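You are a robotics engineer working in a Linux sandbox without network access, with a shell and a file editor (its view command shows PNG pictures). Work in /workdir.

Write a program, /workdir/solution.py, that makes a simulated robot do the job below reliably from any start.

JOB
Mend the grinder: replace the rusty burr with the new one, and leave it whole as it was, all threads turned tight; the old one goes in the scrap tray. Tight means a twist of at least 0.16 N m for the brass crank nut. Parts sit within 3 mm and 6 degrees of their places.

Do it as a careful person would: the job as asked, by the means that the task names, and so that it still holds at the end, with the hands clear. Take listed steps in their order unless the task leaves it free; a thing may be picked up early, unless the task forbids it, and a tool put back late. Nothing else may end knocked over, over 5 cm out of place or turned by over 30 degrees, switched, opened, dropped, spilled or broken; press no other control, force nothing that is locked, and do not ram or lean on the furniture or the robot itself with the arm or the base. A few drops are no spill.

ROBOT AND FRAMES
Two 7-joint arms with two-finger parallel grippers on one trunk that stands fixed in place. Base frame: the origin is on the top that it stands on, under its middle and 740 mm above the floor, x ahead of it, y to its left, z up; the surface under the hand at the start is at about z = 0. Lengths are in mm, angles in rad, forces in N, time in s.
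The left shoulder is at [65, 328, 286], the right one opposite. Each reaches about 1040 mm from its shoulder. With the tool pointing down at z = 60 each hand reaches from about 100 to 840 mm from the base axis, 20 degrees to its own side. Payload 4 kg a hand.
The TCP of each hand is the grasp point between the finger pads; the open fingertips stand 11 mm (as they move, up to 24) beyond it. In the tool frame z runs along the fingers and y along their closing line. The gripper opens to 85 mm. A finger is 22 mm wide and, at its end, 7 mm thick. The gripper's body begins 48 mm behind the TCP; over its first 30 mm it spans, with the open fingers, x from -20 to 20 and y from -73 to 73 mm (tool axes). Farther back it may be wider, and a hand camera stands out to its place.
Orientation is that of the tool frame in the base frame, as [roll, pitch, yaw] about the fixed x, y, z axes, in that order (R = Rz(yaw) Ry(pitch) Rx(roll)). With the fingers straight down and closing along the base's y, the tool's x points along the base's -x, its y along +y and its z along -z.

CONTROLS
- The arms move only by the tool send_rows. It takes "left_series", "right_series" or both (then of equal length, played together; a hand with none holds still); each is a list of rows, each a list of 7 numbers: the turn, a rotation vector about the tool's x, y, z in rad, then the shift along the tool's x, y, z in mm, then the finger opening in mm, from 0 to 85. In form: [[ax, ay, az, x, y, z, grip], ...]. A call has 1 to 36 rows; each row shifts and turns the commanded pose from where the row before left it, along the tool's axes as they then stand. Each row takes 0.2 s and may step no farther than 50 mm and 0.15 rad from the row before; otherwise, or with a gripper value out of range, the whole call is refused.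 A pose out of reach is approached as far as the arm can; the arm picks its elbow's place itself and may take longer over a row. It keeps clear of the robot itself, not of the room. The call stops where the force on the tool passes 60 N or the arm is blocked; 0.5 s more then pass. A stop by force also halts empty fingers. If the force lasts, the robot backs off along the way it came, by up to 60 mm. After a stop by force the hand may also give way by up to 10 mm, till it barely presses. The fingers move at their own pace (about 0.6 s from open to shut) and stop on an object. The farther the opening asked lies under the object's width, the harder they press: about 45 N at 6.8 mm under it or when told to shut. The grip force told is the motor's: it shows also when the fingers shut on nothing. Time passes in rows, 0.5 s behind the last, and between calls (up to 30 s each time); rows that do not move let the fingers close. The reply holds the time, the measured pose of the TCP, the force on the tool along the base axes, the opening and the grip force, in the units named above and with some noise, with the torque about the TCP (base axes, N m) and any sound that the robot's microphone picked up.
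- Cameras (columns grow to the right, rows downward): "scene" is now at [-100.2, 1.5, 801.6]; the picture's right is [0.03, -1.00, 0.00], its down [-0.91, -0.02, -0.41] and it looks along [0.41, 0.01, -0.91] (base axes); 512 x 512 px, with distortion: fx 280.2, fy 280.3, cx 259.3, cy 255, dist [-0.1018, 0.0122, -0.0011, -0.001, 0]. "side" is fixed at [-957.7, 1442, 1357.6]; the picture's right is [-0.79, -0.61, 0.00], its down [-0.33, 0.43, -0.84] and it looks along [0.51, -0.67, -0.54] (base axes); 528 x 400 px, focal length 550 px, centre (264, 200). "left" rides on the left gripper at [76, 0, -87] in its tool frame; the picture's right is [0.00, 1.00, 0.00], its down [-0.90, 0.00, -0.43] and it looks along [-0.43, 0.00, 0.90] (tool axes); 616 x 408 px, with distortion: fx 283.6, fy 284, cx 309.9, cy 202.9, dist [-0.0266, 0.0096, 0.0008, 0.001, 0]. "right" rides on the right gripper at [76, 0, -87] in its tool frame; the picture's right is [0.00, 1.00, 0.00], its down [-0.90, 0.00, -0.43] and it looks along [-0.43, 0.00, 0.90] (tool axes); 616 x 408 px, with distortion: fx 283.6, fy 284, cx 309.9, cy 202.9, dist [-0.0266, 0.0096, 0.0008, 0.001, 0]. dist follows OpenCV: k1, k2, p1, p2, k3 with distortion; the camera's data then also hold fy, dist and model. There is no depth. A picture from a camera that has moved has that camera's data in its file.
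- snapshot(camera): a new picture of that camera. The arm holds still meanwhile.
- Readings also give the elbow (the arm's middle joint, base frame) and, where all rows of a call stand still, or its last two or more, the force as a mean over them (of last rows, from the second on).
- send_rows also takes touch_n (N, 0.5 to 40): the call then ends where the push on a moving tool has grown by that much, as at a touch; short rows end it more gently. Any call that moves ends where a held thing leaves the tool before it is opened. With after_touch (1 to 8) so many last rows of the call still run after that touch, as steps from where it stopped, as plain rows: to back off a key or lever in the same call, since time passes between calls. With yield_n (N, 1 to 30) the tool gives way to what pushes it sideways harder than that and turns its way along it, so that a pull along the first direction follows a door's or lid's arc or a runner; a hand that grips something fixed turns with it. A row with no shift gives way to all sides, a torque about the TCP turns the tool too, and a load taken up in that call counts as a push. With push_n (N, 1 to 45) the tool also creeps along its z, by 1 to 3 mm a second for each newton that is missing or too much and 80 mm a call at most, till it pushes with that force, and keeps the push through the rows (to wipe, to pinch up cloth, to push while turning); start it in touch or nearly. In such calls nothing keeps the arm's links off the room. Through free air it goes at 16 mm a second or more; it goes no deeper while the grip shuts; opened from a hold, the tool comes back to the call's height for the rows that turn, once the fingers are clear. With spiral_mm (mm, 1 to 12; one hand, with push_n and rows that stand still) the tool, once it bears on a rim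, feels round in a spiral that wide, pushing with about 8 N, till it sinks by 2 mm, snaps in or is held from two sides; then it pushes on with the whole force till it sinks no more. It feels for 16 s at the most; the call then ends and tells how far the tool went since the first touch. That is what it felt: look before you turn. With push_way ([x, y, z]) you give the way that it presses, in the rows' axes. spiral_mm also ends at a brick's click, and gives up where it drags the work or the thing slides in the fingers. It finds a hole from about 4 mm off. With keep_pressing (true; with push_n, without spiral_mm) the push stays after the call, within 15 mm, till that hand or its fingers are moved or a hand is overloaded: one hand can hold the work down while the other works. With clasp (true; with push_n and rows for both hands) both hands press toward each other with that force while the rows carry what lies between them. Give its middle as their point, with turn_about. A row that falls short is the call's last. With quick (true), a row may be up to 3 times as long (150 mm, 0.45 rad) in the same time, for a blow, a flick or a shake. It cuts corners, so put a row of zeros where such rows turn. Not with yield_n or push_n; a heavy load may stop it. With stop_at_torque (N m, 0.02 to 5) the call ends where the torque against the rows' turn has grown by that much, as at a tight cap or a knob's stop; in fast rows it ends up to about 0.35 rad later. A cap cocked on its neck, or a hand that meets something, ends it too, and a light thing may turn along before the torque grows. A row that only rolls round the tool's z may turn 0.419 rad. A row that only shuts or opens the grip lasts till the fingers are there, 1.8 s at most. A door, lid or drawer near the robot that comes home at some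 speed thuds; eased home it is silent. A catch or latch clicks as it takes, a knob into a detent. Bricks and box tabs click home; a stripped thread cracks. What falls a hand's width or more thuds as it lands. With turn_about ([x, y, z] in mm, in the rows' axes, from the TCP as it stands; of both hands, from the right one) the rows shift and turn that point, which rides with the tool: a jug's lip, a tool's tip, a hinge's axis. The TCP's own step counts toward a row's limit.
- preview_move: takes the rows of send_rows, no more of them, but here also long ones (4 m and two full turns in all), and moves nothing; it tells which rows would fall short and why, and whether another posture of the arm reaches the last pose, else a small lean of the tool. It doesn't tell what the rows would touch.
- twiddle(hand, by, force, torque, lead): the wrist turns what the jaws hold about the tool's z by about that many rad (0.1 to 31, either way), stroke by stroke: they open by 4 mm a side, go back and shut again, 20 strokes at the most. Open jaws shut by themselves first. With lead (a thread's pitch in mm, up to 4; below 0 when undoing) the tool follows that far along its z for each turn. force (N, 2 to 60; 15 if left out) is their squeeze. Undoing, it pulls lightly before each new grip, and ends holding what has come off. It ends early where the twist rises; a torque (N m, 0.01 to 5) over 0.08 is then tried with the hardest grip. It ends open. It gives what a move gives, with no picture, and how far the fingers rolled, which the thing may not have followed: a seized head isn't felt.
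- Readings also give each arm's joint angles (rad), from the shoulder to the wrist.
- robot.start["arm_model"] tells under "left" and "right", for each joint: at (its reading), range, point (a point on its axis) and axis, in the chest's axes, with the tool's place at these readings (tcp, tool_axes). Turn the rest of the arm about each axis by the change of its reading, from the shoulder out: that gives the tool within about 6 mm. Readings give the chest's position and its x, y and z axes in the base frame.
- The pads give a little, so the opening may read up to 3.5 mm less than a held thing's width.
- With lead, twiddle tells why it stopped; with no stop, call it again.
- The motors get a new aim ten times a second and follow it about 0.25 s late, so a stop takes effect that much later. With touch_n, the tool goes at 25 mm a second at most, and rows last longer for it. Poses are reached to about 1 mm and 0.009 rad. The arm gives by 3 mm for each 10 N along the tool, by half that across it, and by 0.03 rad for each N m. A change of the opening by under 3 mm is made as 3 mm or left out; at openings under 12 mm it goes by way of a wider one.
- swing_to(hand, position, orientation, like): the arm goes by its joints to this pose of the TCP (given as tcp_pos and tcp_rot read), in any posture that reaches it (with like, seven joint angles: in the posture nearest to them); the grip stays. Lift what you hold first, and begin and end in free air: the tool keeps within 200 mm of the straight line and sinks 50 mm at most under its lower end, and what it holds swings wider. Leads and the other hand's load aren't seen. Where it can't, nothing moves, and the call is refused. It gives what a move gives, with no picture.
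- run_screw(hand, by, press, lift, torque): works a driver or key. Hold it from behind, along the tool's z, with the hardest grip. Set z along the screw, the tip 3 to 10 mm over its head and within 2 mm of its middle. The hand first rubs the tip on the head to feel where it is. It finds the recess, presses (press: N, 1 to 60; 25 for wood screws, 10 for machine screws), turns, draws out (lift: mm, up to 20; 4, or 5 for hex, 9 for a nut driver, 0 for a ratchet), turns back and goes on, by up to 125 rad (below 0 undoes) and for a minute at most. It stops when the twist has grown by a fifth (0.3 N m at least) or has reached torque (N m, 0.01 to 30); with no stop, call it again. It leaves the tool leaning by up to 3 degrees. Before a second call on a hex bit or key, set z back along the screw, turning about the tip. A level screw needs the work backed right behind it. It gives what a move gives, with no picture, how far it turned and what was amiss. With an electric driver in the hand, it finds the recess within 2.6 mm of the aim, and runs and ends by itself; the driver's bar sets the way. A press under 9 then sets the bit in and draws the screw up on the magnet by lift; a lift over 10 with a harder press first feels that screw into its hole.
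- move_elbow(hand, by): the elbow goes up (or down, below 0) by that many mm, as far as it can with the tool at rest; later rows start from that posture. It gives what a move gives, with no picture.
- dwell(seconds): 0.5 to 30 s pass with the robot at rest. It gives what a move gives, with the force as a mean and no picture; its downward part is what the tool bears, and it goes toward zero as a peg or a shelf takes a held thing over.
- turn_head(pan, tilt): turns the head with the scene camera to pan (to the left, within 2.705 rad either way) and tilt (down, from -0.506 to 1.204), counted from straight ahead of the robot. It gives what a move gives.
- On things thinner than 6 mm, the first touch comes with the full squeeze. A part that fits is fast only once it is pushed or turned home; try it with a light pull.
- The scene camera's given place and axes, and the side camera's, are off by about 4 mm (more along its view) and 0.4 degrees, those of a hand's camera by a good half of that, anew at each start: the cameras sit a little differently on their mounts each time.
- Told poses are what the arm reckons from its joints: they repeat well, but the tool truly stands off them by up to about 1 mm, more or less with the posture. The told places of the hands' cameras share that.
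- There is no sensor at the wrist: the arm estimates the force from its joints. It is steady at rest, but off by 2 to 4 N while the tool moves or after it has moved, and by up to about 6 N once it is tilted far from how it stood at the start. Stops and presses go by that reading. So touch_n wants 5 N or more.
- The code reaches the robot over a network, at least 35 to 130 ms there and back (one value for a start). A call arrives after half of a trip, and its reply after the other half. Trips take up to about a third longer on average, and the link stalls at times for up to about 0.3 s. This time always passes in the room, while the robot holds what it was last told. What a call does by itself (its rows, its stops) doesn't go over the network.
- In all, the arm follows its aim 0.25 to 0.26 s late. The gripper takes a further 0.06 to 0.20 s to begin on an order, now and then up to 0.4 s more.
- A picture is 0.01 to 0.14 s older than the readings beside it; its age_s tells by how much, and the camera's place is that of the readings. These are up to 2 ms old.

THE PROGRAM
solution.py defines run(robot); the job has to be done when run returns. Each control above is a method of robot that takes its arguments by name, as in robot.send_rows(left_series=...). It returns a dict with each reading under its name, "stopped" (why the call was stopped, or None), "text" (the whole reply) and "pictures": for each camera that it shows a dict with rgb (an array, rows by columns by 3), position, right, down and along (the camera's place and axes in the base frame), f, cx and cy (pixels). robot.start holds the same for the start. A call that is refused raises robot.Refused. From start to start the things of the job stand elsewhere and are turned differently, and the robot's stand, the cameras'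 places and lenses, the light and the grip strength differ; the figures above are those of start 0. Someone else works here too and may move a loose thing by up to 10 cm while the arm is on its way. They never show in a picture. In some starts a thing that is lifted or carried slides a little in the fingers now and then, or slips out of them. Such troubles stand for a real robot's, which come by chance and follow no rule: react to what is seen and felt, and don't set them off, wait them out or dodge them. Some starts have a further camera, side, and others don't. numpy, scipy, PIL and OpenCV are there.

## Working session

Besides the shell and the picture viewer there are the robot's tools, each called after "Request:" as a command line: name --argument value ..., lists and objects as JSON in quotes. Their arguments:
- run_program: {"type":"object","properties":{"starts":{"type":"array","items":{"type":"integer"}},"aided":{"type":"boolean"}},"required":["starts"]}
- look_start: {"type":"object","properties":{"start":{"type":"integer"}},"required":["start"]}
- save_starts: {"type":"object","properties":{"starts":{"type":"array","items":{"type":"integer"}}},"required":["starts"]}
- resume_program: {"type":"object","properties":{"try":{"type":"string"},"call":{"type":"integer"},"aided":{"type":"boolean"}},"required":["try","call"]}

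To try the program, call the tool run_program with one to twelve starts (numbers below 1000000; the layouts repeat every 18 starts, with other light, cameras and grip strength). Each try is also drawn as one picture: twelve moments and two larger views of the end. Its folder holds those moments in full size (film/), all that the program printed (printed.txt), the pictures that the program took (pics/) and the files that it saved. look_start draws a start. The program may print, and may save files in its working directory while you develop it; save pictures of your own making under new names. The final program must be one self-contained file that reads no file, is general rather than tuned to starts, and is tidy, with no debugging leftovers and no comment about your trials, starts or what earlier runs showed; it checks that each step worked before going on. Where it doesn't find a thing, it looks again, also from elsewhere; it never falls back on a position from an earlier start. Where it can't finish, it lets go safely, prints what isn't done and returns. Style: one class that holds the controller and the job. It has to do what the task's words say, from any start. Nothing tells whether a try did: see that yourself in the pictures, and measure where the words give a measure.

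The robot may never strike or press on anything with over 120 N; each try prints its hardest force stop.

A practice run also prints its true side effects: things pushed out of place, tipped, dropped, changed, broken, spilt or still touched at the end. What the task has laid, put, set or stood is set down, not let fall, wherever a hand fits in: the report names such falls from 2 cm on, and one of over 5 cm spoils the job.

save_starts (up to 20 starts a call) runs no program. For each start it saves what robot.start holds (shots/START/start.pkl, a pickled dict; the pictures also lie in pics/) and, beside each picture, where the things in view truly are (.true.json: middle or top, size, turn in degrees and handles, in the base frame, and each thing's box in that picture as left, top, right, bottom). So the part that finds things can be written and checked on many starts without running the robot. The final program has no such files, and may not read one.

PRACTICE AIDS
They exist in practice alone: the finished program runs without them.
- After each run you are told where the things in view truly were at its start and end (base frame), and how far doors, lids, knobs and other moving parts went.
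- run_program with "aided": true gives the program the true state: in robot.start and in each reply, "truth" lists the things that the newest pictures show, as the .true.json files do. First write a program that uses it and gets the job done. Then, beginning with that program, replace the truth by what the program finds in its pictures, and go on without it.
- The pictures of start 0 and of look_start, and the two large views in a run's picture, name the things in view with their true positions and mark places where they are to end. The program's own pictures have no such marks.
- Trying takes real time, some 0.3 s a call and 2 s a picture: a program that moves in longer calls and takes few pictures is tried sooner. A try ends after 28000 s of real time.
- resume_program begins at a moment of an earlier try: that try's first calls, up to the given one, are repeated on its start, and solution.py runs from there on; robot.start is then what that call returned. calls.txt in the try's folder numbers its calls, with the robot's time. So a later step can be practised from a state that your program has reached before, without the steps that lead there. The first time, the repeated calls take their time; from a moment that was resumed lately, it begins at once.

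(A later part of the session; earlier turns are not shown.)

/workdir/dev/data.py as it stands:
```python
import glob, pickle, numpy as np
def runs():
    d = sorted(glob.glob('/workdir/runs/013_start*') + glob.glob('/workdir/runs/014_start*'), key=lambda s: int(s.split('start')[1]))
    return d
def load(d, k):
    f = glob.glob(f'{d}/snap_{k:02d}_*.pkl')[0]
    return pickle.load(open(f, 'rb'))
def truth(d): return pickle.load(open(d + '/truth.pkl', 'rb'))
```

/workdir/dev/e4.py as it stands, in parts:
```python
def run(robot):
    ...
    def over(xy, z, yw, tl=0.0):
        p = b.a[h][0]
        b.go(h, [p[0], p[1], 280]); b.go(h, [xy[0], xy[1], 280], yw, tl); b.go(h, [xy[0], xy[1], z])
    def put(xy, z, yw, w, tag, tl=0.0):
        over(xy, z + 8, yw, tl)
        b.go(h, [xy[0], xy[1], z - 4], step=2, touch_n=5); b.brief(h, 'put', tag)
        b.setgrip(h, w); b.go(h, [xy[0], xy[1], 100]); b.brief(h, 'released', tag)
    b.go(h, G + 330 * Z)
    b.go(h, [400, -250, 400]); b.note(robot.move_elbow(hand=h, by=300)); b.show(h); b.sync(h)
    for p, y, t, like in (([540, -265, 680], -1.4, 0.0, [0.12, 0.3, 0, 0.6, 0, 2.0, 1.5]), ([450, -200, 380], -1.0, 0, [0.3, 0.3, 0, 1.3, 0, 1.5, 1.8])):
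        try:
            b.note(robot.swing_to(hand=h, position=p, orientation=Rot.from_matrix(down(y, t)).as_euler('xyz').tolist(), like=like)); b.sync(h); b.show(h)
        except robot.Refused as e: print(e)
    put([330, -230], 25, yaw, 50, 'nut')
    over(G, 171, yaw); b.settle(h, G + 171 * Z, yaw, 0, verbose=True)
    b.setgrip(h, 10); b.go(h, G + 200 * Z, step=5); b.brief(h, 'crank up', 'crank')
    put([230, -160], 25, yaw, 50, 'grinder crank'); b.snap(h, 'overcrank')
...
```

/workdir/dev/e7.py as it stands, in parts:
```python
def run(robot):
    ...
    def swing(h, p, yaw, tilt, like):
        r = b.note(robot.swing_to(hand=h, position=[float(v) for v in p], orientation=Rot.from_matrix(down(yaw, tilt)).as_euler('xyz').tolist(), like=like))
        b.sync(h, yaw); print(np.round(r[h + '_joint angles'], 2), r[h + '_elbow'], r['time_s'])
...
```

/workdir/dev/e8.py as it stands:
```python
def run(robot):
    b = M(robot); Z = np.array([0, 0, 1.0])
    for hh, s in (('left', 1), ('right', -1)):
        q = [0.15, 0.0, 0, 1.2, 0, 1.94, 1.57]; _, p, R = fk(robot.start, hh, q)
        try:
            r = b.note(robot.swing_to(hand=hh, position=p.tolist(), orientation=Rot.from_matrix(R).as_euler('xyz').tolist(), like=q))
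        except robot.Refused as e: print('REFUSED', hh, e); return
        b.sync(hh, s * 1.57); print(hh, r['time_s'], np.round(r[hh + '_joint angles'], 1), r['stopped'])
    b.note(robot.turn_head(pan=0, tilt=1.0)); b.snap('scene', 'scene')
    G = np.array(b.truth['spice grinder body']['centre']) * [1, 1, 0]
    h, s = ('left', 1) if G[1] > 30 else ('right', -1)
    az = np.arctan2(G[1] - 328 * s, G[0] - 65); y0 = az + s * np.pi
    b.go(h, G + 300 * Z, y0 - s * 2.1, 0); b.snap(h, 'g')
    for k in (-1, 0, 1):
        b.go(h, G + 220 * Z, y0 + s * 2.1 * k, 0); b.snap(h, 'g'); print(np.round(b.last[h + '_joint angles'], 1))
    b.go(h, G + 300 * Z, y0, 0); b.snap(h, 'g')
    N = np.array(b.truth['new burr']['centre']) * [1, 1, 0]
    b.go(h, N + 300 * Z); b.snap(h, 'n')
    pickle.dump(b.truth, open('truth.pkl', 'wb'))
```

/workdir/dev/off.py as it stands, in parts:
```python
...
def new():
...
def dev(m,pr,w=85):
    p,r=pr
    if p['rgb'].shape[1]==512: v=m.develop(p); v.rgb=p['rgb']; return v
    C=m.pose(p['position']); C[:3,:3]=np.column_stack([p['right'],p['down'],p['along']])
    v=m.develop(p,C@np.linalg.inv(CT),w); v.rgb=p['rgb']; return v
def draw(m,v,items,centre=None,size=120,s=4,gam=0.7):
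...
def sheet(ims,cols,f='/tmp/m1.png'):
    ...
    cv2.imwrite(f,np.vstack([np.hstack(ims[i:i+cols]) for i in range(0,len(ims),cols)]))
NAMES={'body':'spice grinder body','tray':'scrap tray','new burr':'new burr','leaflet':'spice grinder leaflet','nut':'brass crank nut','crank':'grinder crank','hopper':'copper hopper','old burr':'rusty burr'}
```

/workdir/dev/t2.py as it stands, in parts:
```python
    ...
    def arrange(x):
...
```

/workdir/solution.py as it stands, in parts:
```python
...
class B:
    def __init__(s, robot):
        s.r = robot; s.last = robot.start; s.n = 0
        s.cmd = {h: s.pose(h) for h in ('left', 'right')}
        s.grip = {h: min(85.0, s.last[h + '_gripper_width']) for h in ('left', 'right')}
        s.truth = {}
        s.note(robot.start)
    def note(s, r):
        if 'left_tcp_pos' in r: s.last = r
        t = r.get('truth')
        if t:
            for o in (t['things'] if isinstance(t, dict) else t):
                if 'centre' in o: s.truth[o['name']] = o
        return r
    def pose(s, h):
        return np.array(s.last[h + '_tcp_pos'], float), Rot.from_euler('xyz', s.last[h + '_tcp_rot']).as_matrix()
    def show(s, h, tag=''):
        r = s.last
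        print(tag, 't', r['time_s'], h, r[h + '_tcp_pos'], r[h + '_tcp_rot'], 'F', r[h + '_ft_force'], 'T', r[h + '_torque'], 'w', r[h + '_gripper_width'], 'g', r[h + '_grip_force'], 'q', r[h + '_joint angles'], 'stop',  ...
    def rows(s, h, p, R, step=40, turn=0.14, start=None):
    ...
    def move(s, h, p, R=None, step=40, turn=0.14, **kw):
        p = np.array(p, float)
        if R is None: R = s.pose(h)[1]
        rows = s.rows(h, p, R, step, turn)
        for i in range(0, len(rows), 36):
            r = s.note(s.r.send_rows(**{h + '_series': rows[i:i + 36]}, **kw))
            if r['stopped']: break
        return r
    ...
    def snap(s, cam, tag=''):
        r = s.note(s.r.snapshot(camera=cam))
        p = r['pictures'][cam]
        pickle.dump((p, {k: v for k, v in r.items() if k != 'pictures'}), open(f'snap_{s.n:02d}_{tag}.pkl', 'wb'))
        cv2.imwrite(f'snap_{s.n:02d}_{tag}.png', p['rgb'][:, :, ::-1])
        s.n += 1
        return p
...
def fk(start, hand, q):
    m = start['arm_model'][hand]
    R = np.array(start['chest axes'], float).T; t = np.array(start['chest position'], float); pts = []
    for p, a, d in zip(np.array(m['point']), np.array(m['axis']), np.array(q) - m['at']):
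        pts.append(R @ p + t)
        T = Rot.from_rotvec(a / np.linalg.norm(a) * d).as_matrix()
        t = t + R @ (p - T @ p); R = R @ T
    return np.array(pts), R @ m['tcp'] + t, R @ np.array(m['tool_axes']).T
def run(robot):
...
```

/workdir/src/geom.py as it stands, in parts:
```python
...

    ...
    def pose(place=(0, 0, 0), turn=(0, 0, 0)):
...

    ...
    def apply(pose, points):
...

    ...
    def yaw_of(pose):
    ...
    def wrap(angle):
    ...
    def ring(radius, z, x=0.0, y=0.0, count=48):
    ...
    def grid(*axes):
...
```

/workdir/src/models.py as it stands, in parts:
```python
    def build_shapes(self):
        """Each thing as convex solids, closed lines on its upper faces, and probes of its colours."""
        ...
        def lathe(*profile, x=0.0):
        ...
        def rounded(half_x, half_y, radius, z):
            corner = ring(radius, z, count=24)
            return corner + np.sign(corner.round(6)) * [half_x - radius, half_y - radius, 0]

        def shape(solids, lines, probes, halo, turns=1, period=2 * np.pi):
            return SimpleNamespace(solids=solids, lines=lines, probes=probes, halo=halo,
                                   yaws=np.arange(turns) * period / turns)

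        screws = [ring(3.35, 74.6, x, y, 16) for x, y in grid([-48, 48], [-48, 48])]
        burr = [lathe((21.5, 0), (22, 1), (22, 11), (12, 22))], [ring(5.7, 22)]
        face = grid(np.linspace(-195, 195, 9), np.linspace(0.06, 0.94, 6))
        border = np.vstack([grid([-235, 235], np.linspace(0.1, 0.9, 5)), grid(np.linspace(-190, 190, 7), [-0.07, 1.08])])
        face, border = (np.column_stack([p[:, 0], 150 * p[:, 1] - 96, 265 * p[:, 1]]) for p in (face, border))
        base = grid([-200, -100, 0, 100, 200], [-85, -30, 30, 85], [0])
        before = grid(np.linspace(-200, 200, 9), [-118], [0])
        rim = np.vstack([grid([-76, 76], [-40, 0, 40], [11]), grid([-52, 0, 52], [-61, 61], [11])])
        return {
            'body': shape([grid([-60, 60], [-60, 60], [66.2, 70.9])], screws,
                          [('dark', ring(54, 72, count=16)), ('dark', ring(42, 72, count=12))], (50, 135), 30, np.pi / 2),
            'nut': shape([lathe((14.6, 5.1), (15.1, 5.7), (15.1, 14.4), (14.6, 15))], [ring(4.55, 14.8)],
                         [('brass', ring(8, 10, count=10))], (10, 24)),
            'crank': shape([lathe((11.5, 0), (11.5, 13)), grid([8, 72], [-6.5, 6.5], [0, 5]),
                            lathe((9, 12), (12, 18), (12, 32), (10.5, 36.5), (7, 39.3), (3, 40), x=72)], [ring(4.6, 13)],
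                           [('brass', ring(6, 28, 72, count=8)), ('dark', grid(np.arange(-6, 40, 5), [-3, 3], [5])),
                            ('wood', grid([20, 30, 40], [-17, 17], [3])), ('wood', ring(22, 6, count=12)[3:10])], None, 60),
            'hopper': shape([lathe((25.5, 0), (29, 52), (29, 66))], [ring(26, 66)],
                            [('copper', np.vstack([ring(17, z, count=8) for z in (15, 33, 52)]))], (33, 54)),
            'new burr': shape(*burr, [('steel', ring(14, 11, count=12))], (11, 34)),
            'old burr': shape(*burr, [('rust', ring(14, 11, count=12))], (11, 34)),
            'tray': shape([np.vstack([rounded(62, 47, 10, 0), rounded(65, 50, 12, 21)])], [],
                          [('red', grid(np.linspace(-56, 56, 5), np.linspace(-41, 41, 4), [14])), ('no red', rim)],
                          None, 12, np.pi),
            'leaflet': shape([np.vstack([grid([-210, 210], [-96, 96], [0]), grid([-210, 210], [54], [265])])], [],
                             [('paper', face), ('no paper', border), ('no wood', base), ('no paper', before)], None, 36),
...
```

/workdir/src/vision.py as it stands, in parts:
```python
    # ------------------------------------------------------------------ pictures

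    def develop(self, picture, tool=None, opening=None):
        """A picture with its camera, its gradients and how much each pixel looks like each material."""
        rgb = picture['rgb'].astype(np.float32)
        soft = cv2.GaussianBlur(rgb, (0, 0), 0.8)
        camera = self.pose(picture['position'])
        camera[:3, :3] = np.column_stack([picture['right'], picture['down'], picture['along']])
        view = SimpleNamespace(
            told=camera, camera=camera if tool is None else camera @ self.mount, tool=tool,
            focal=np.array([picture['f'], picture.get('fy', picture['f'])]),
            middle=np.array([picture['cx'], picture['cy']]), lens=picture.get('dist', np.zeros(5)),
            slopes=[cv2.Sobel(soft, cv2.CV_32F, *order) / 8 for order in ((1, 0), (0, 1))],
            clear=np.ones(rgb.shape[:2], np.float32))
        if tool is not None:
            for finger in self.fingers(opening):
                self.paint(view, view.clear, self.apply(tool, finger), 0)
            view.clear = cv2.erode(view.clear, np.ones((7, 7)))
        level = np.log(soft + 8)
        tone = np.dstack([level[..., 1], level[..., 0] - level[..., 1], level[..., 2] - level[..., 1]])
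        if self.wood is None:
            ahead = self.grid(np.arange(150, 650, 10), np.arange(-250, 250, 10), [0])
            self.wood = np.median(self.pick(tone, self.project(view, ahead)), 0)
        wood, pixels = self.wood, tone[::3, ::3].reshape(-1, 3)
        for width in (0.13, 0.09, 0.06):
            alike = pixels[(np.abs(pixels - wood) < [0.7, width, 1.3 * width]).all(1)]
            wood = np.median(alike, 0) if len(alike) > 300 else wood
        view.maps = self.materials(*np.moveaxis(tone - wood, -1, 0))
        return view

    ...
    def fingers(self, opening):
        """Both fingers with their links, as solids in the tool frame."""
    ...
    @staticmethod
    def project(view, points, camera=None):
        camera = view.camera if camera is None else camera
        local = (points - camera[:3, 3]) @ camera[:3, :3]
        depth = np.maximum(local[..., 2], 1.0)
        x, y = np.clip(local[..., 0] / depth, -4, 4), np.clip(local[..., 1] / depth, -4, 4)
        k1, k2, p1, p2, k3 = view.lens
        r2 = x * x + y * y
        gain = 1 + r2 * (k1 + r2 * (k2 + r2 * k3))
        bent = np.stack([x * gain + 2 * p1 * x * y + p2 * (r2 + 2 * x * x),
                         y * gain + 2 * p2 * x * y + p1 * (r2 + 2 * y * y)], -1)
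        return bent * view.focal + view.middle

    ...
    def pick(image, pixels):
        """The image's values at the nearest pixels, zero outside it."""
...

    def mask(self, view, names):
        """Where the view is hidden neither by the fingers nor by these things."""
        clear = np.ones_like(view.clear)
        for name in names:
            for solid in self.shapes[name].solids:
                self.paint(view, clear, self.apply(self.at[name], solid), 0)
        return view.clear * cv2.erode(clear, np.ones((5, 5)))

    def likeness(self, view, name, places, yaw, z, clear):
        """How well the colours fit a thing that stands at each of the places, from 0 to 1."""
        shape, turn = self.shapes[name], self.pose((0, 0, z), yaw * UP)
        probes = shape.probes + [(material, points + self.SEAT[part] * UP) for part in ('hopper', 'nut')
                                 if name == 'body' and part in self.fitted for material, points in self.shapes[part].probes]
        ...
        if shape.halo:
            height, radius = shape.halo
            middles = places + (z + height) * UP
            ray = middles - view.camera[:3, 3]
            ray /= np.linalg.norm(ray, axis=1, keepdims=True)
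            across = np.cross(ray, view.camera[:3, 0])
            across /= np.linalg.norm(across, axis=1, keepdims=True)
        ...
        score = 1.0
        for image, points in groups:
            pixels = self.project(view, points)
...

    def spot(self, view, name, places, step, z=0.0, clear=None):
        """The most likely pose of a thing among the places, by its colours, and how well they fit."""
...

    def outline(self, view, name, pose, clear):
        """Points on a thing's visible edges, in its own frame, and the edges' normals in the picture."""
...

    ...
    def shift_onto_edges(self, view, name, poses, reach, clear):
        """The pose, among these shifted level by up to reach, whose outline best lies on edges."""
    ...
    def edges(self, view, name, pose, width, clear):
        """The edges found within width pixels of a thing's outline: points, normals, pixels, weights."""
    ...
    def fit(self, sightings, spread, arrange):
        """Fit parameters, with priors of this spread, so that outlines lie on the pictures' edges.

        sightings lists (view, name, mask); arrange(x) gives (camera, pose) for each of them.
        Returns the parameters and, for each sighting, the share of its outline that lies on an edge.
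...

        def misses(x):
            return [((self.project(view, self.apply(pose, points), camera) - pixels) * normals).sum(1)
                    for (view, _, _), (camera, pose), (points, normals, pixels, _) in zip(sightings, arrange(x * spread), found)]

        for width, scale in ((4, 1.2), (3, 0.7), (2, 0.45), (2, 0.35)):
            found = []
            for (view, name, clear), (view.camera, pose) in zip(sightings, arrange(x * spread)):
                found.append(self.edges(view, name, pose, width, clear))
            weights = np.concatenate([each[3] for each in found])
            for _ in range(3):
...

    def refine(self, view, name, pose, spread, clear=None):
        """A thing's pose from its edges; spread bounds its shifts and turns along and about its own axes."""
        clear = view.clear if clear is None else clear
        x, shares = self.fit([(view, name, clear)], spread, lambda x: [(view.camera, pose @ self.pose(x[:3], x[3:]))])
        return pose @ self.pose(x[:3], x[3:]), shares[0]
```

View /tmp/m1.png

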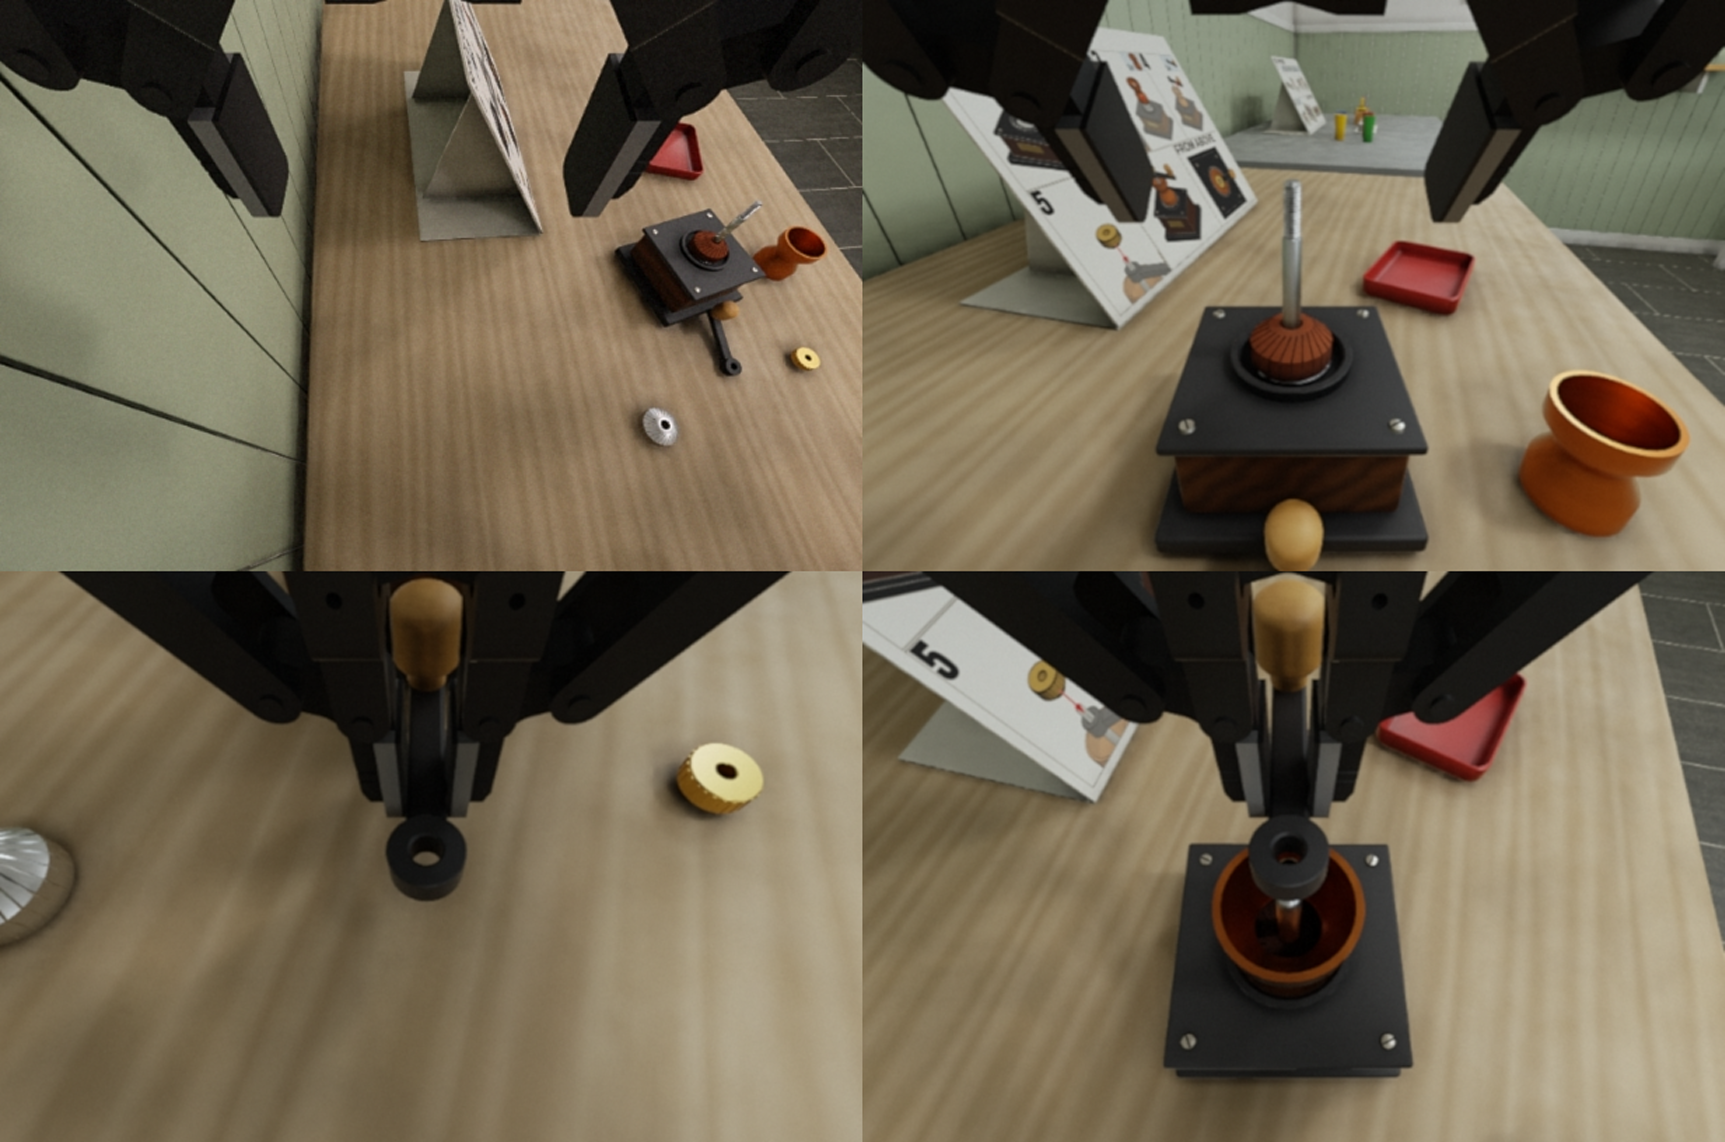

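```bash
cd /workdir/dev; sed -i 's/\[66.2, 70.9\]/[66.6, 71.4]/; s/ring(3.35, 74.6/ring(3.35, 75.1/; s/shape(\[lathe((25.5, 0), (29, 52), (29, 66))\], \[ring(26, 66)\]/shape([lathe((25.5, 0), (25.5, 20), (19, 34)), lathe((19, 38), (29, 55), (29.1, 66))], [ring(25.9, 66)]/' ../src/models.py; python3 t3.py | head -18 | awk '{print}' | python3 -c "
import sys,re,numpy as np
v=[[float(x) for x in re.findall(r'-?\d+\.\d*',l)][:10] for l in sys.stdin]; print(np.mean(v,0).round(2),np.std(v,0).round(2))"
cat > t5.py <<'EOF'
from off import *
m=new(); dev(m,load(runs()[1],0))
def L(run,k,w): 
    pr=load('/workdir/runs/'+run,k); v=dev(m,pr,w); v.truth={o['name']:o for o in pr[1]['truth'] if 'centre' in o}; return v
def tp(v,n):
    o=v.truth[NAMES[n]]; y=np.radians(o['yaw']); c=np.array(o['centre'])
    T=m.pose(c,y*UP)@m.pose(turn=(0,np.radians(o['tilt']) if n=='crank' else 0,0))
    return T@m.pose((-36 if n=='crank' else 0,0,-{'crank':20,'nut':7.5,'hopper':33,'new burr':11,'old burr':11,'tray':11}[n]))
ims=[]
for run,k,w,n,sz in (('004_start1',15,85,'hopper',160),('004_start1',13,85,'hopper',160),('004_start1',11,58,'hopper',200),('004_start1',8,85,'crank',200),('018_start1',10,12.8,'crank',160),('004_start1',2,50,'nut',80),('004_start1',0,29.6,'nut',100),('008_start1',8,62,'new burr',100),('004_start1',8,85,'new burr',120),('004_start1',15,85,'old burr',100),('008_start1',11,43.6,'new burr',130),('008_start1',6,43.6,'tray',300)):
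    v=L(run,k,w); T0=tp(v,n); T=m.shift_onto_edges(v,n,[T0],6,v.clear); T,s=m.refine(v,n,T,[3,3,2,.01,.01,.03])
    print(n,k,'%.2f'%s,T[:3,3]-T0[:3,3])
    ims.append(cv2.resize(draw(m,v,[(n,T)],m.apply(T,(30 if n=='crank' else 0,0,33 if n=='hopper' else 10)),sz,max(2,480//sz)),(460,460)))
sheet(ims,4)
EOF
python3 t5.py
```

```text
[ 0.01 -0.69  0.14 -3.82  1.31  0.63  0.08 -0.18  0.05  0.26] [1.08 1.15 2.81 1.32 1.78 0.8  0.61 0.91 0.3  0.09]
hopper 15 0.63 [0.36 1.59 1.05]
hopper 13 0.76 [0.85 0.93 0.45]
hopper 11 0.66 [1.71 0.83 0.95]
crank 8 0.36 [-1.78  0.56 -0.31]
crank 10 0.57 [0.59 0.78 1.12]
nut 2 0.90 [ 1.37  0.81 -1.12]
nut 0 0.92 [1.86 0.38 0.93]
new burr 8 0.89 [ 1.99 -0.01  2.22]
new burr 8 0.63 [1.12 1.65 1.98]
old burr 15 0.51 [2.9  1.12 0.25]
new burr 11 0.75 [ 1.42 -0.56  4.  ]
tray 6 0.91 [-0.29  0.19 -2.01]
```

View /tmp/m1.png

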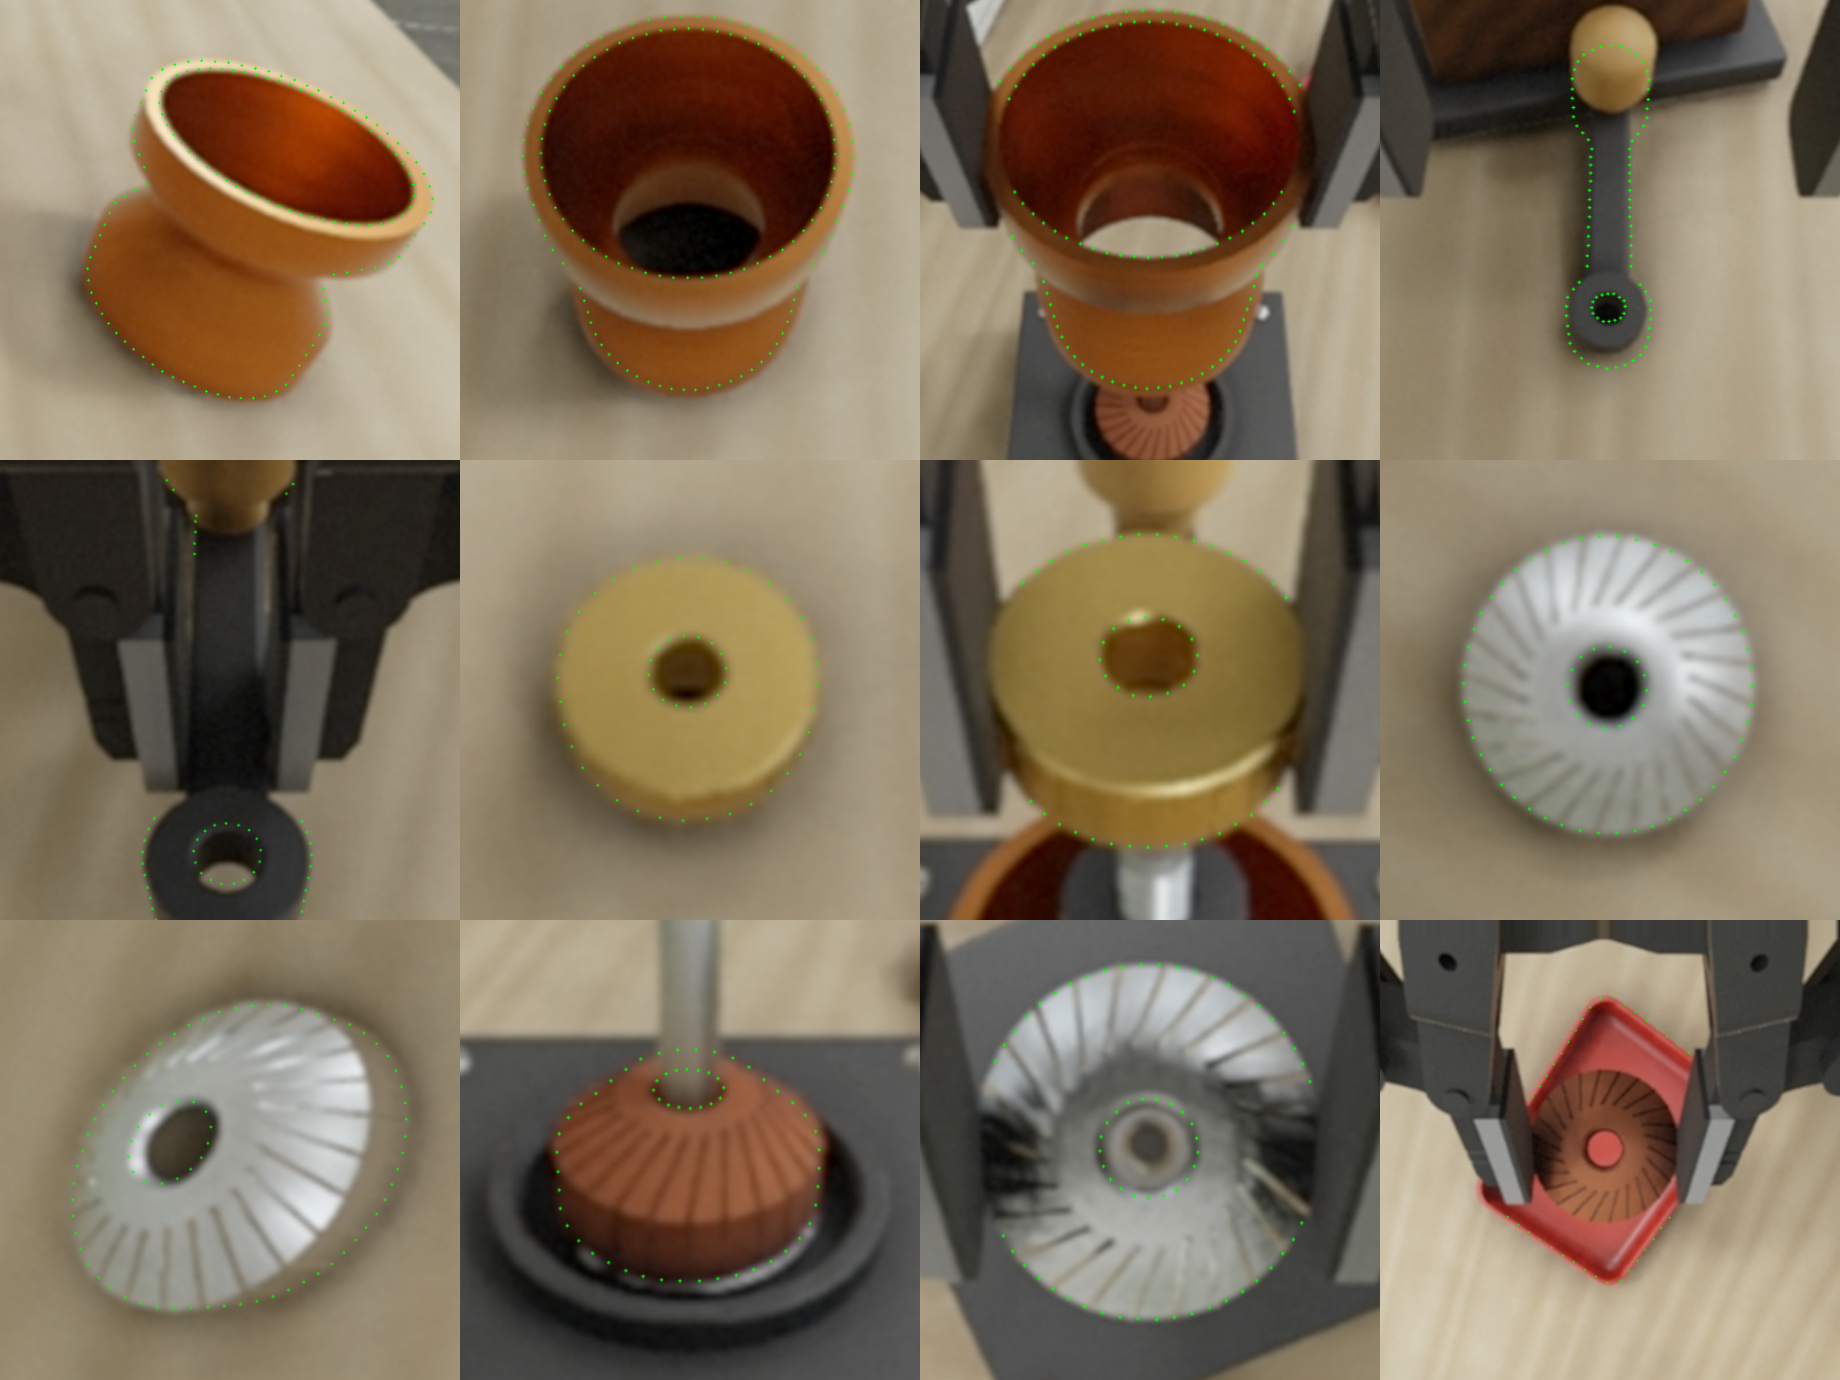

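```bash
cd /workdir/dev; sed -i 's/\[66.6, 71.4\]/[66.0, 70.7]/; s/ring(3.35, 75.1/ring(3.35, 74.4/; s/lathe((25.5, 0), (25.5, 20), (19, 34)), lathe((19, 38), (29, 55), (29.1, 66))/lathe((26.4, 0.3), (26.4, 22), (19, 36)), lathe((19, 40), (29, 54.5), (29.1, 66))/; s/lathe((21.5, 0), (22, 1), (22, 11), (12, 22))\], \[ring(5.7, 22)\]/lathe((21.5, 0), (22, 0.6), (22, 12.5), (11, 22))], [ring(5.5, 21.5)]/' ../src/models.py
sed -i "s/middle=np.array(\[picture\['cx'\], picture\['cy'\]\])/middle=np.array([picture['cx'], picture['cy']]) - 0.5/" ../src/vision.py
python3 t3.py | head -18 | python3 -c "
import sys,re,numpy as np
v=[[float(x) for x in re.findall(r'-?\d+\.\d*',l)][:10] for l in sys.stdin]; print(np.mean(v,0).round(2),np.std(v,0).round(2))"
python3 - <<'EOF'
exec(open('t5.py').read().split('ims=[]')[0])
ims=[]
for run,k,w,n,sz in (('004_start1',8,85,'crank',200),('018_start1',7,34,'crank',200),('018_start1',8,34,'crank',260),('018_start1',10,12.8,'crank',260),('004_start1',16,85,'crank',100),('018_start1',0,34,'crank',200),('018_start1',3,13,'crank',260),('004_start1',6,23,'crank',260)):
    v=L(run,k,w); T=tp(v,n); print(v.truth[NAMES[n]])
    ims.append(cv2.resize(draw(m,v,[(n,T)],m.apply(T,(36,0,10)),sz,max(2,480//sz)),(460,460)))
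sheet(ims,4)
EOF
```

```text
[-0.11 -0.62  0.73 -1.19  0.16  0.1   0.08 -0.17  0.11  0.23] [1.08 1.15 2.82 1.34 1.78 0.8  0.61 0.91 0.3  0.08]
{'name': 'grinder crank', 'centre': [364.0, -120.0, 28.0], 'size': [96.0, 24.0, 40.0], 'yaw': -1.0, 'tilt': 10, 'foot_top_z': [0.0, 57.0]}
{'name': 'grinder crank', 'centre': [336.0, -142.0, 20.0], 'size': [96.0, 24.0, 40.0], 'yaw': 13.0, 'tilt': 0, 'foot_top_z': [0.0, 40.0]}
{'name': 'grinder crank', 'centre': [336.0, -142.0, 20.0], 'size': [96.0, 24.0, 40.0], 'yaw': 13.0, 'tilt': 0, 'foot_top_z': [0.0, 40.0]}
{'name': 'grinder crank', 'centre': [336.0, -142.0, 55.0], 'size': [96.0, 24.0, 40.0], 'yaw': 13.0, 'tilt': 0, 'foot_top_z': [35.0, 75.0]}
{'name': 'grinder crank', 'centre': [364.0, -120.0, 28.0], 'size': [96.0, 24.0, 40.0], 'yaw': -1.0, 'tilt': 10, 'foot_top_z': [0.0, 57.0]}
{'name': 'grinder crank', 'centre': [513.0, -94.0, 162.0], 'size': [96.0, 24.0, 40.0], 'yaw': 13.0, 'tilt': 4, 'foot_top_z': [139.0, 185.0]}
{'name': 'grinder crank', 'centre': [513.0, -94.0, 201.0], 'size': [96.0, 24.0, 40.0], 'yaw': 13.0, 'tilt': 4, 'foot_top_z': [178.0, 224.0]}
{'name': 'grinder crank', 'centre': [512.0, -92.0, 200.0], 'size': [96.0, 24.0, 40.0], 'yaw': 13.0, 'tilt': 4, 'foot_top_z': [177.0, 224.0]}
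```

View /tmp/m1.png

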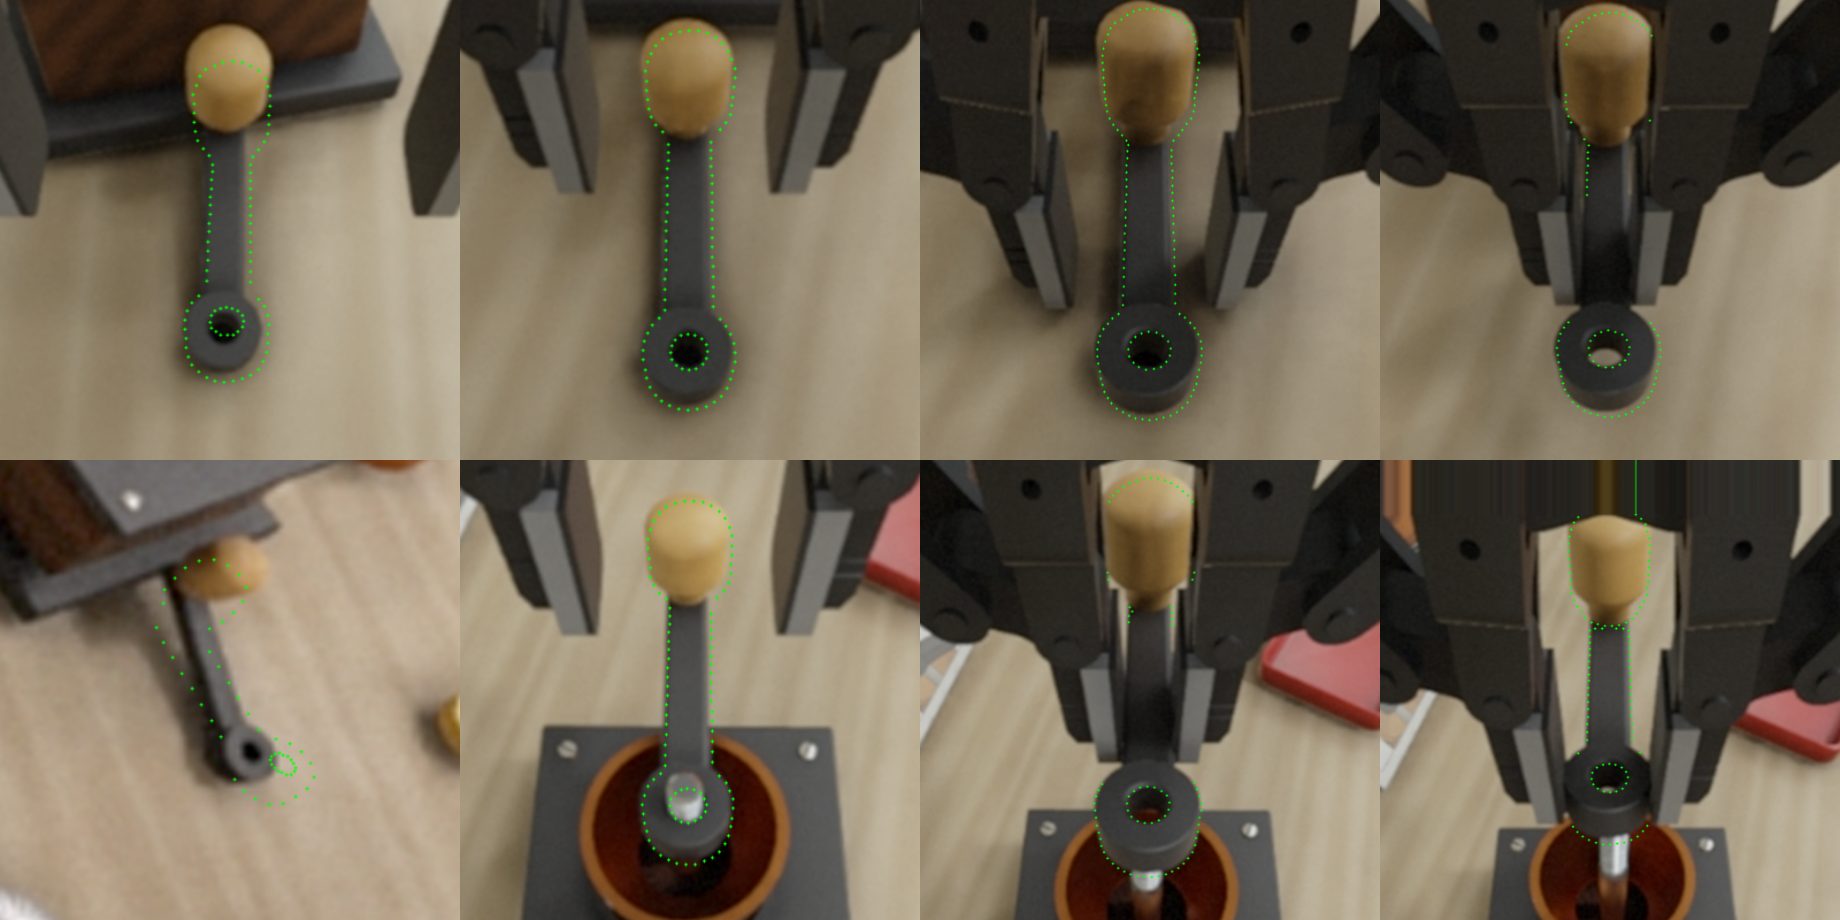

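```bash
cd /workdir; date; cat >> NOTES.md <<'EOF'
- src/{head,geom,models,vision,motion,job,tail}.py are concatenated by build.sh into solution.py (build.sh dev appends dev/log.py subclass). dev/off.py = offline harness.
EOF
cat > src/head.py <<'EOF'
"""Replace the rusty burr of a spice grinder with the new one, and put the grinder together again.

Lengths are in mm and angles in rad. A pose is a 4 x 4 matrix in the base frame; the origin of a
thing lies on its axis, at its foot.
"""
from types import SimpleNamespace

import cv2
import numpy as np
from numpy.linalg import inv, norm
from scipy.optimize import least_squares
from scipy.spatial import ConvexHull
from scipy.spatial.transform import Rotation


UP = np.array([0.0, 0.0, 1.0])
DOWN = np.diag([-1.0, 1.0, -1.0, 1.0])


class Mender:
    """The controller and the job."""

    class Setback(Exception):
        """A step went wrong, but may be tried again."""

    class Failed(Exception):
        """The job cannot go on."""

    UPPER_ARM, FOREARM, HAND = 420.8, 314.3, 309.6
    REST = [0.15, 0.0, 0.0, 1.2, 0.0, 1.94, 1.57]
    SHAFT_TOP, PITCH, TIGHT = 172.0, 1.25, 0.16

    # The height of each part's foot on the grinder, and the height where it first has to fit.
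    SEAT = {'old burr': 75.0, 'new burr': 75.0, 'hopper': 72.0, 'crank': 145.0, 'nut': 158.0}
    ENTRY = {'new burr': 172.0, 'hopper': 88.0, 'crank': 172.0, 'nut': 172.0}

    # The hand leans to take a burr, as the shaft would meet its palm.
    BURR_GRIP = SimpleNamespace(lean=0.675, tcp=(5.3, 0, 29.5), wide=62, shut=36, width=43.6)
    GRIPS = {
        'nut': SimpleNamespace(lean=0.0, tcp=(0, 0, 25.5), wide=50, shut=20, width=29.6),
        'crank': SimpleNamespace(lean=0.0, tcp=(25.5, 0, 25.0), wide=34, shut=0, width=13.0),
        'hopper': SimpleNamespace(lean=0.0, tcp=(0, 0, 67.0), wide=80, shut=51, width=58.0),
        'old burr': BURR_GRIP, 'new burr': BURR_GRIP,
    }

    # Balls that cover the hand and its cameras: x, y, z in the tool frame, and radius.
    HAND_BALLS = np.array([
        [0, 30, 5, 16], [0, -30, 5, 16], [0, 50, -35, 24], [0, -50, -35, 24], [0, 42, -65, 30], [0, -42, -65, 30],
        [0, 0, -95, 45], [0, 0, -145, 48], [0, 0, -200, 48], [0, 0, -255, 52], [0, 0, -310, 58],
        [80, 0, -95, 28], [60, 25, -165, 32], [60, -25, -165, 32]], float)

    def __init__(self, robot):
        self.robot = robot
        self.readings = dict(robot.start)
        self.shapes = self.build_shapes()
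        self.hand = self.shoulder = self.aim = None
        self.opening = 85.0
        self.mount = np.eye(4)
        self.wood = self.table = self.bare = self.inland = None
        self.at = {}
        self.fitted = ['old burr', 'hopper', 'crank', 'nut']
        self.crank_yaw = None
        self.held = self.hold = None

EOF
python3 - <<'EOF'
s=open('/workdir/src/models.py').read()
a=s.index("        def shape("); 
s=s[:a]+'''        def shape(solids, lines, probes, halo=None, turns=1, period=2 * np.pi, more=()):
            bulk = solids + list(more)
            return SimpleNamespace(solids=solids, lines=lines, probes=probes, halo=halo, bulk=bulk,
                                   faces=[np.unique(ConvexHull(solid).equations.round(3), axis=0) for solid in bulk],
                                   yaws=np.arange(turns) * period / turns)

        def on_page(along, up):
            points = grid(along, up)
            return np.column_stack([points[:, 0], 150 * points[:, 1] - 96, 265 * points[:, 1]])

        burr = [lathe((21.5, 0), (22, 0.6), (22, 12.5), (11, 22))], [ring(5.5, 21.5)]
        return {
            'body': shape(
                [grid([-60, 60], [-60, 60], [66, 70.7])],
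                [ring(3.35, 74.4, x, y, 16) for x, y in grid([-48, 48], [-48, 48])],
                [('dark', ring(54, 72, count=16)), ('dark', ring(42, 72, count=12))], (50, 135), 30, np.pi / 2,
                [np.vstack([grid([-68, 68], [-68, 68], [0, 14]), grid([-60, 60], [-60, 60], [72])]),
                 lathe((5, 72), (5, self.SHAFT_TOP))]),
            'nut': shape(
                [lathe((14.6, 5.1), (15.1, 5.7), (15.1, 14.4), (14.6, 15))], [ring(4.55, 14.8)],
                [('brass', ring(8, 10, count=10))], (10, 24)),
            'crank': shape(
                [lathe((11.5, 0.5), (11.5, 12.7)), grid([8, 72], [-6.5, 6.5], [0.5, 5]),
                 lathe((7, 10), (12, 17), (12, 32), (10.5, 36.5), (7, 39.3), (3, 40), x=72.5)], [ring(4.6, 12.7)],
                [('dark', ring(7, 8, count=8)), ('brass', ring(6, 28, 72, count=8)),
                 ('dark', grid(np.arange(14, 40, 5), [-3, 3], [5])), ('no dark', ring(23, 6, count=12)[2:11])], turns=48),
            'hopper': shape(
                [lathe((26.4, 0.3), (26.4, 22), (19, 36)), lathe((19, 40), (29, 54.5), (29.1, 66))], [ring(25.9, 66)],
                [('copper', np.vstack([ring(16, z, count=8) for z in (15, 33, 52)]))], (33, 54)),
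            'new burr': shape(*burr, [('steel', ring(14, 13, count=12))], (11, 34)),
            'old burr': shape(*burr, [('rust', ring(14, 13, count=12))], (11, 34)),
            'tray': shape(
                [np.vstack([rounded(62, 47, 10, 0), rounded(65, 50, 12, 20)])], [],
                [('red', ring(38, 10, count=12)), ('red', grid(np.linspace(-56, 56, 5), np.linspace(-41, 41, 4), [14])),
                 ('no red', np.vstack([grid([-76, 76], [-40, 0, 40], [11]), grid([-52, 0, 52], [-61, 61], [11])]))],
                turns=12, period=np.pi),
            'leaflet': shape(
                [np.vstack([grid([-210, 210], [-96, 96], [0]), grid([-210, 210], [54], [265])])], [],
                [('no wood', ring(60, 30, count=8)), ('paper', on_page(np.linspace(-195, 195, 9), np.linspace(0.06, 0.94, 6))),
                 ('no paper', np.vstack([on_page([-235, 235], np.linspace(0.1, 0.9, 5)),
                                         on_page(np.linspace(-190, 190, 7), [-0.07, 1.08])])),
                 ('no wood', grid(np.linspace(-200, 200, 5), np.linspace(-85, 85, 4), [0])),
                 ('no paper', grid(np.linspace(-200, 200, 9), [-118], [0]))], turns=36),
            'idle hand': shape([grid([-95, 95], [-80, 80], [-330, 15])], [], []),
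        }

'''
open('/workdir/src/models.py','w').write(s)
s=open('/workdir/src/vision.py').read()
s=s.replace('np.linalg.norm','norm')
s=s.replace("for solid in self.shapes[name].solids:\n                self.paint","for solid in self.shapes[name].bulk:\n                self.paint")
s=s.replace("def likeness(self, view, name, places, yaw, z, clear):","def likeness(self, view, name, places, yaw, clear, first=None):")
s=s.replace("shape, turn = self.shapes[name], self.pose((0, 0, z), yaw * UP)","shape, turn = self.shapes[name], self.pose(turn=yaw * UP)")
s=s.replace("middles = places + (z + height) * UP","middles = places + height * UP")
s=s.replace("for image, points in groups:","for image, points in groups[:first]:")
a=s.index("    def spot("); b=s.index("    def outline(")
s=s[:a]+'''    def spot(self, view, name, places, step, clear):
        """The most likely pose of a thing among the places, by its colours, and how well they fit."""
        places = places[self.likeness(view, name, places, 0.0, clear, first=1) > 0.25]
        if not len(places):
            return np.eye(4), 0.0
        yaws = self.shapes[name].yaws if name != 'body' else np.zeros(1)
        spread = yaws[1] if len(yaws) > 1 else 0.0
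        for _ in range(3):
            scores = np.array([self.likeness(view, name, places, yaw, clear) for yaw in yaws])
            turn, place = np.unravel_index(scores.argmax(), scores.shape)
            good = (scores[turn] >= 0.98 * scores.max()) & (norm(places - places[place], axis=1) < 4 * step)
            best, yaw = places[good].mean(0), yaws[turn]
            step, spread = step / 2, spread / 2
            places = best + self.grid(np.arange(-4, 5), np.arange(-4, 5), [0]) * step
            yaws = np.unique(yaw + spread * np.arange(-2, 3))
        return self.pose(best, yaw * UP), scores.max()

'''+s[b:]
s=s.replace("""    def refine(self, view, name, pose, spread, clear=None):
        \"\"\"A thing's pose from its edges; spread bounds its shifts and turns along and about its own axes.\"\"\"
        clear = view.clear if clear is None else clear
""","""    def refine(self, view, name, pose, spread, clear):
        \"\"\"A thing's pose from its edges; spread bounds its shifts and turns along and about its own axes.\"\"\"
""")
open('/workdir/src/vision.py','w').write(s)
EOF
cat > src/motion.py <<'EOF'
    # ------------------------------------------------------------------ the arm

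    def call(self, control, **arguments):
        reply = getattr(self.robot, control)(**arguments)
        self.readings.update(reply)
        return reply

    def reading(self, name):
        return np.array(self.readings[f'{self.hand}_{name}'], float)

    def tool(self, hand=None):
        hand = hand or self.hand
        turn = Rotation.from_euler('xyz', self.readings[hand + '_tcp_rot']).as_rotvec()
        return self.pose(self.readings[hand + '_tcp_pos'], turn)

    def chain(self, hand, angles):
        """The joints' places and the tool's pose at these joint angles."""
        model = self.robot.start['arm_model'][hand]
        frame = self.pose(self.readings['chest position'])
        frame[:3, :3] = np.transpose(self.readings['chest axes'])
        joints = []
        for point, axis, angle in zip(np.array(model['point']), np.array(model['axis']), np.subtract(angles, model['at'])):
            joints.append(self.apply(frame, point))
            frame = frame @ self.pose(point, axis / norm(axis) * angle) @ self.pose(-point)
        tool = self.pose(model['tcp'])
        tool[:3, :3] = np.transpose(model['tool_axes'])
        return joints, frame @ tool

    def rest(self, hand):
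        """Swing an arm, elbow up, to where it hides little of the table."""
        goal = self.chain(hand, self.REST)[1]
        for _ in range(2):
            try:
                self.call('swing_to', hand=hand, position=goal[:3, 3].tolist(), like=self.REST,
                          orientation=Rotation.from_matrix(goal[:3, :3]).as_euler('xyz').tolist())
                break
            except self.robot.Refused:
                self.call('move_elbow', hand=hand, by=200)
        if hand == self.hand:
            self.aim = self.tool()

    @staticmethod
    def between(start, goal):
        """The turn and the shift, in start's own axes, that lead to goal."""
        step = inv(start) @ goal
        return Rotation.from_matrix(step[:3, :3]).as_rotvec(), step[:3, 3]

    def follow(self, path, step=30.0, **options):
        """Move the tool through these poses. Returns whether it was stopped on the way."""
        rows, poses, here = [], [], self.aim
        for goal in path:
            start, (turn, shift) = here, self.between(here, goal)
            count = int(np.ceil(max(norm(shift) / step, norm(turn) / 0.145, 1)))
            for share in np.arange(1, count + 1) / count:
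                poses.append(start @ self.pose(shift * share, turn * share))
                rows.append(np.r_[(*self.between(here, poses[-1]), self.opening)].tolist())
                here = poses[-1]
        for first in range(0, len(rows), 36):
            reply = self.call('send_rows', **{self.hand + '_series': rows[first:first + 36]}, **options)
            goal = poses[:first + 36][-1]
            turn, shift = self.between(goal, self.tool())
            short = norm(shift) > 6 or norm(turn) > 0.05
            self.aim = self.tool() if reply['stopped'] or short else goal @ self.pose(shift / 2, turn / 2)
            self.check_width()
            if reply['stopped']:
                return True
            if short:
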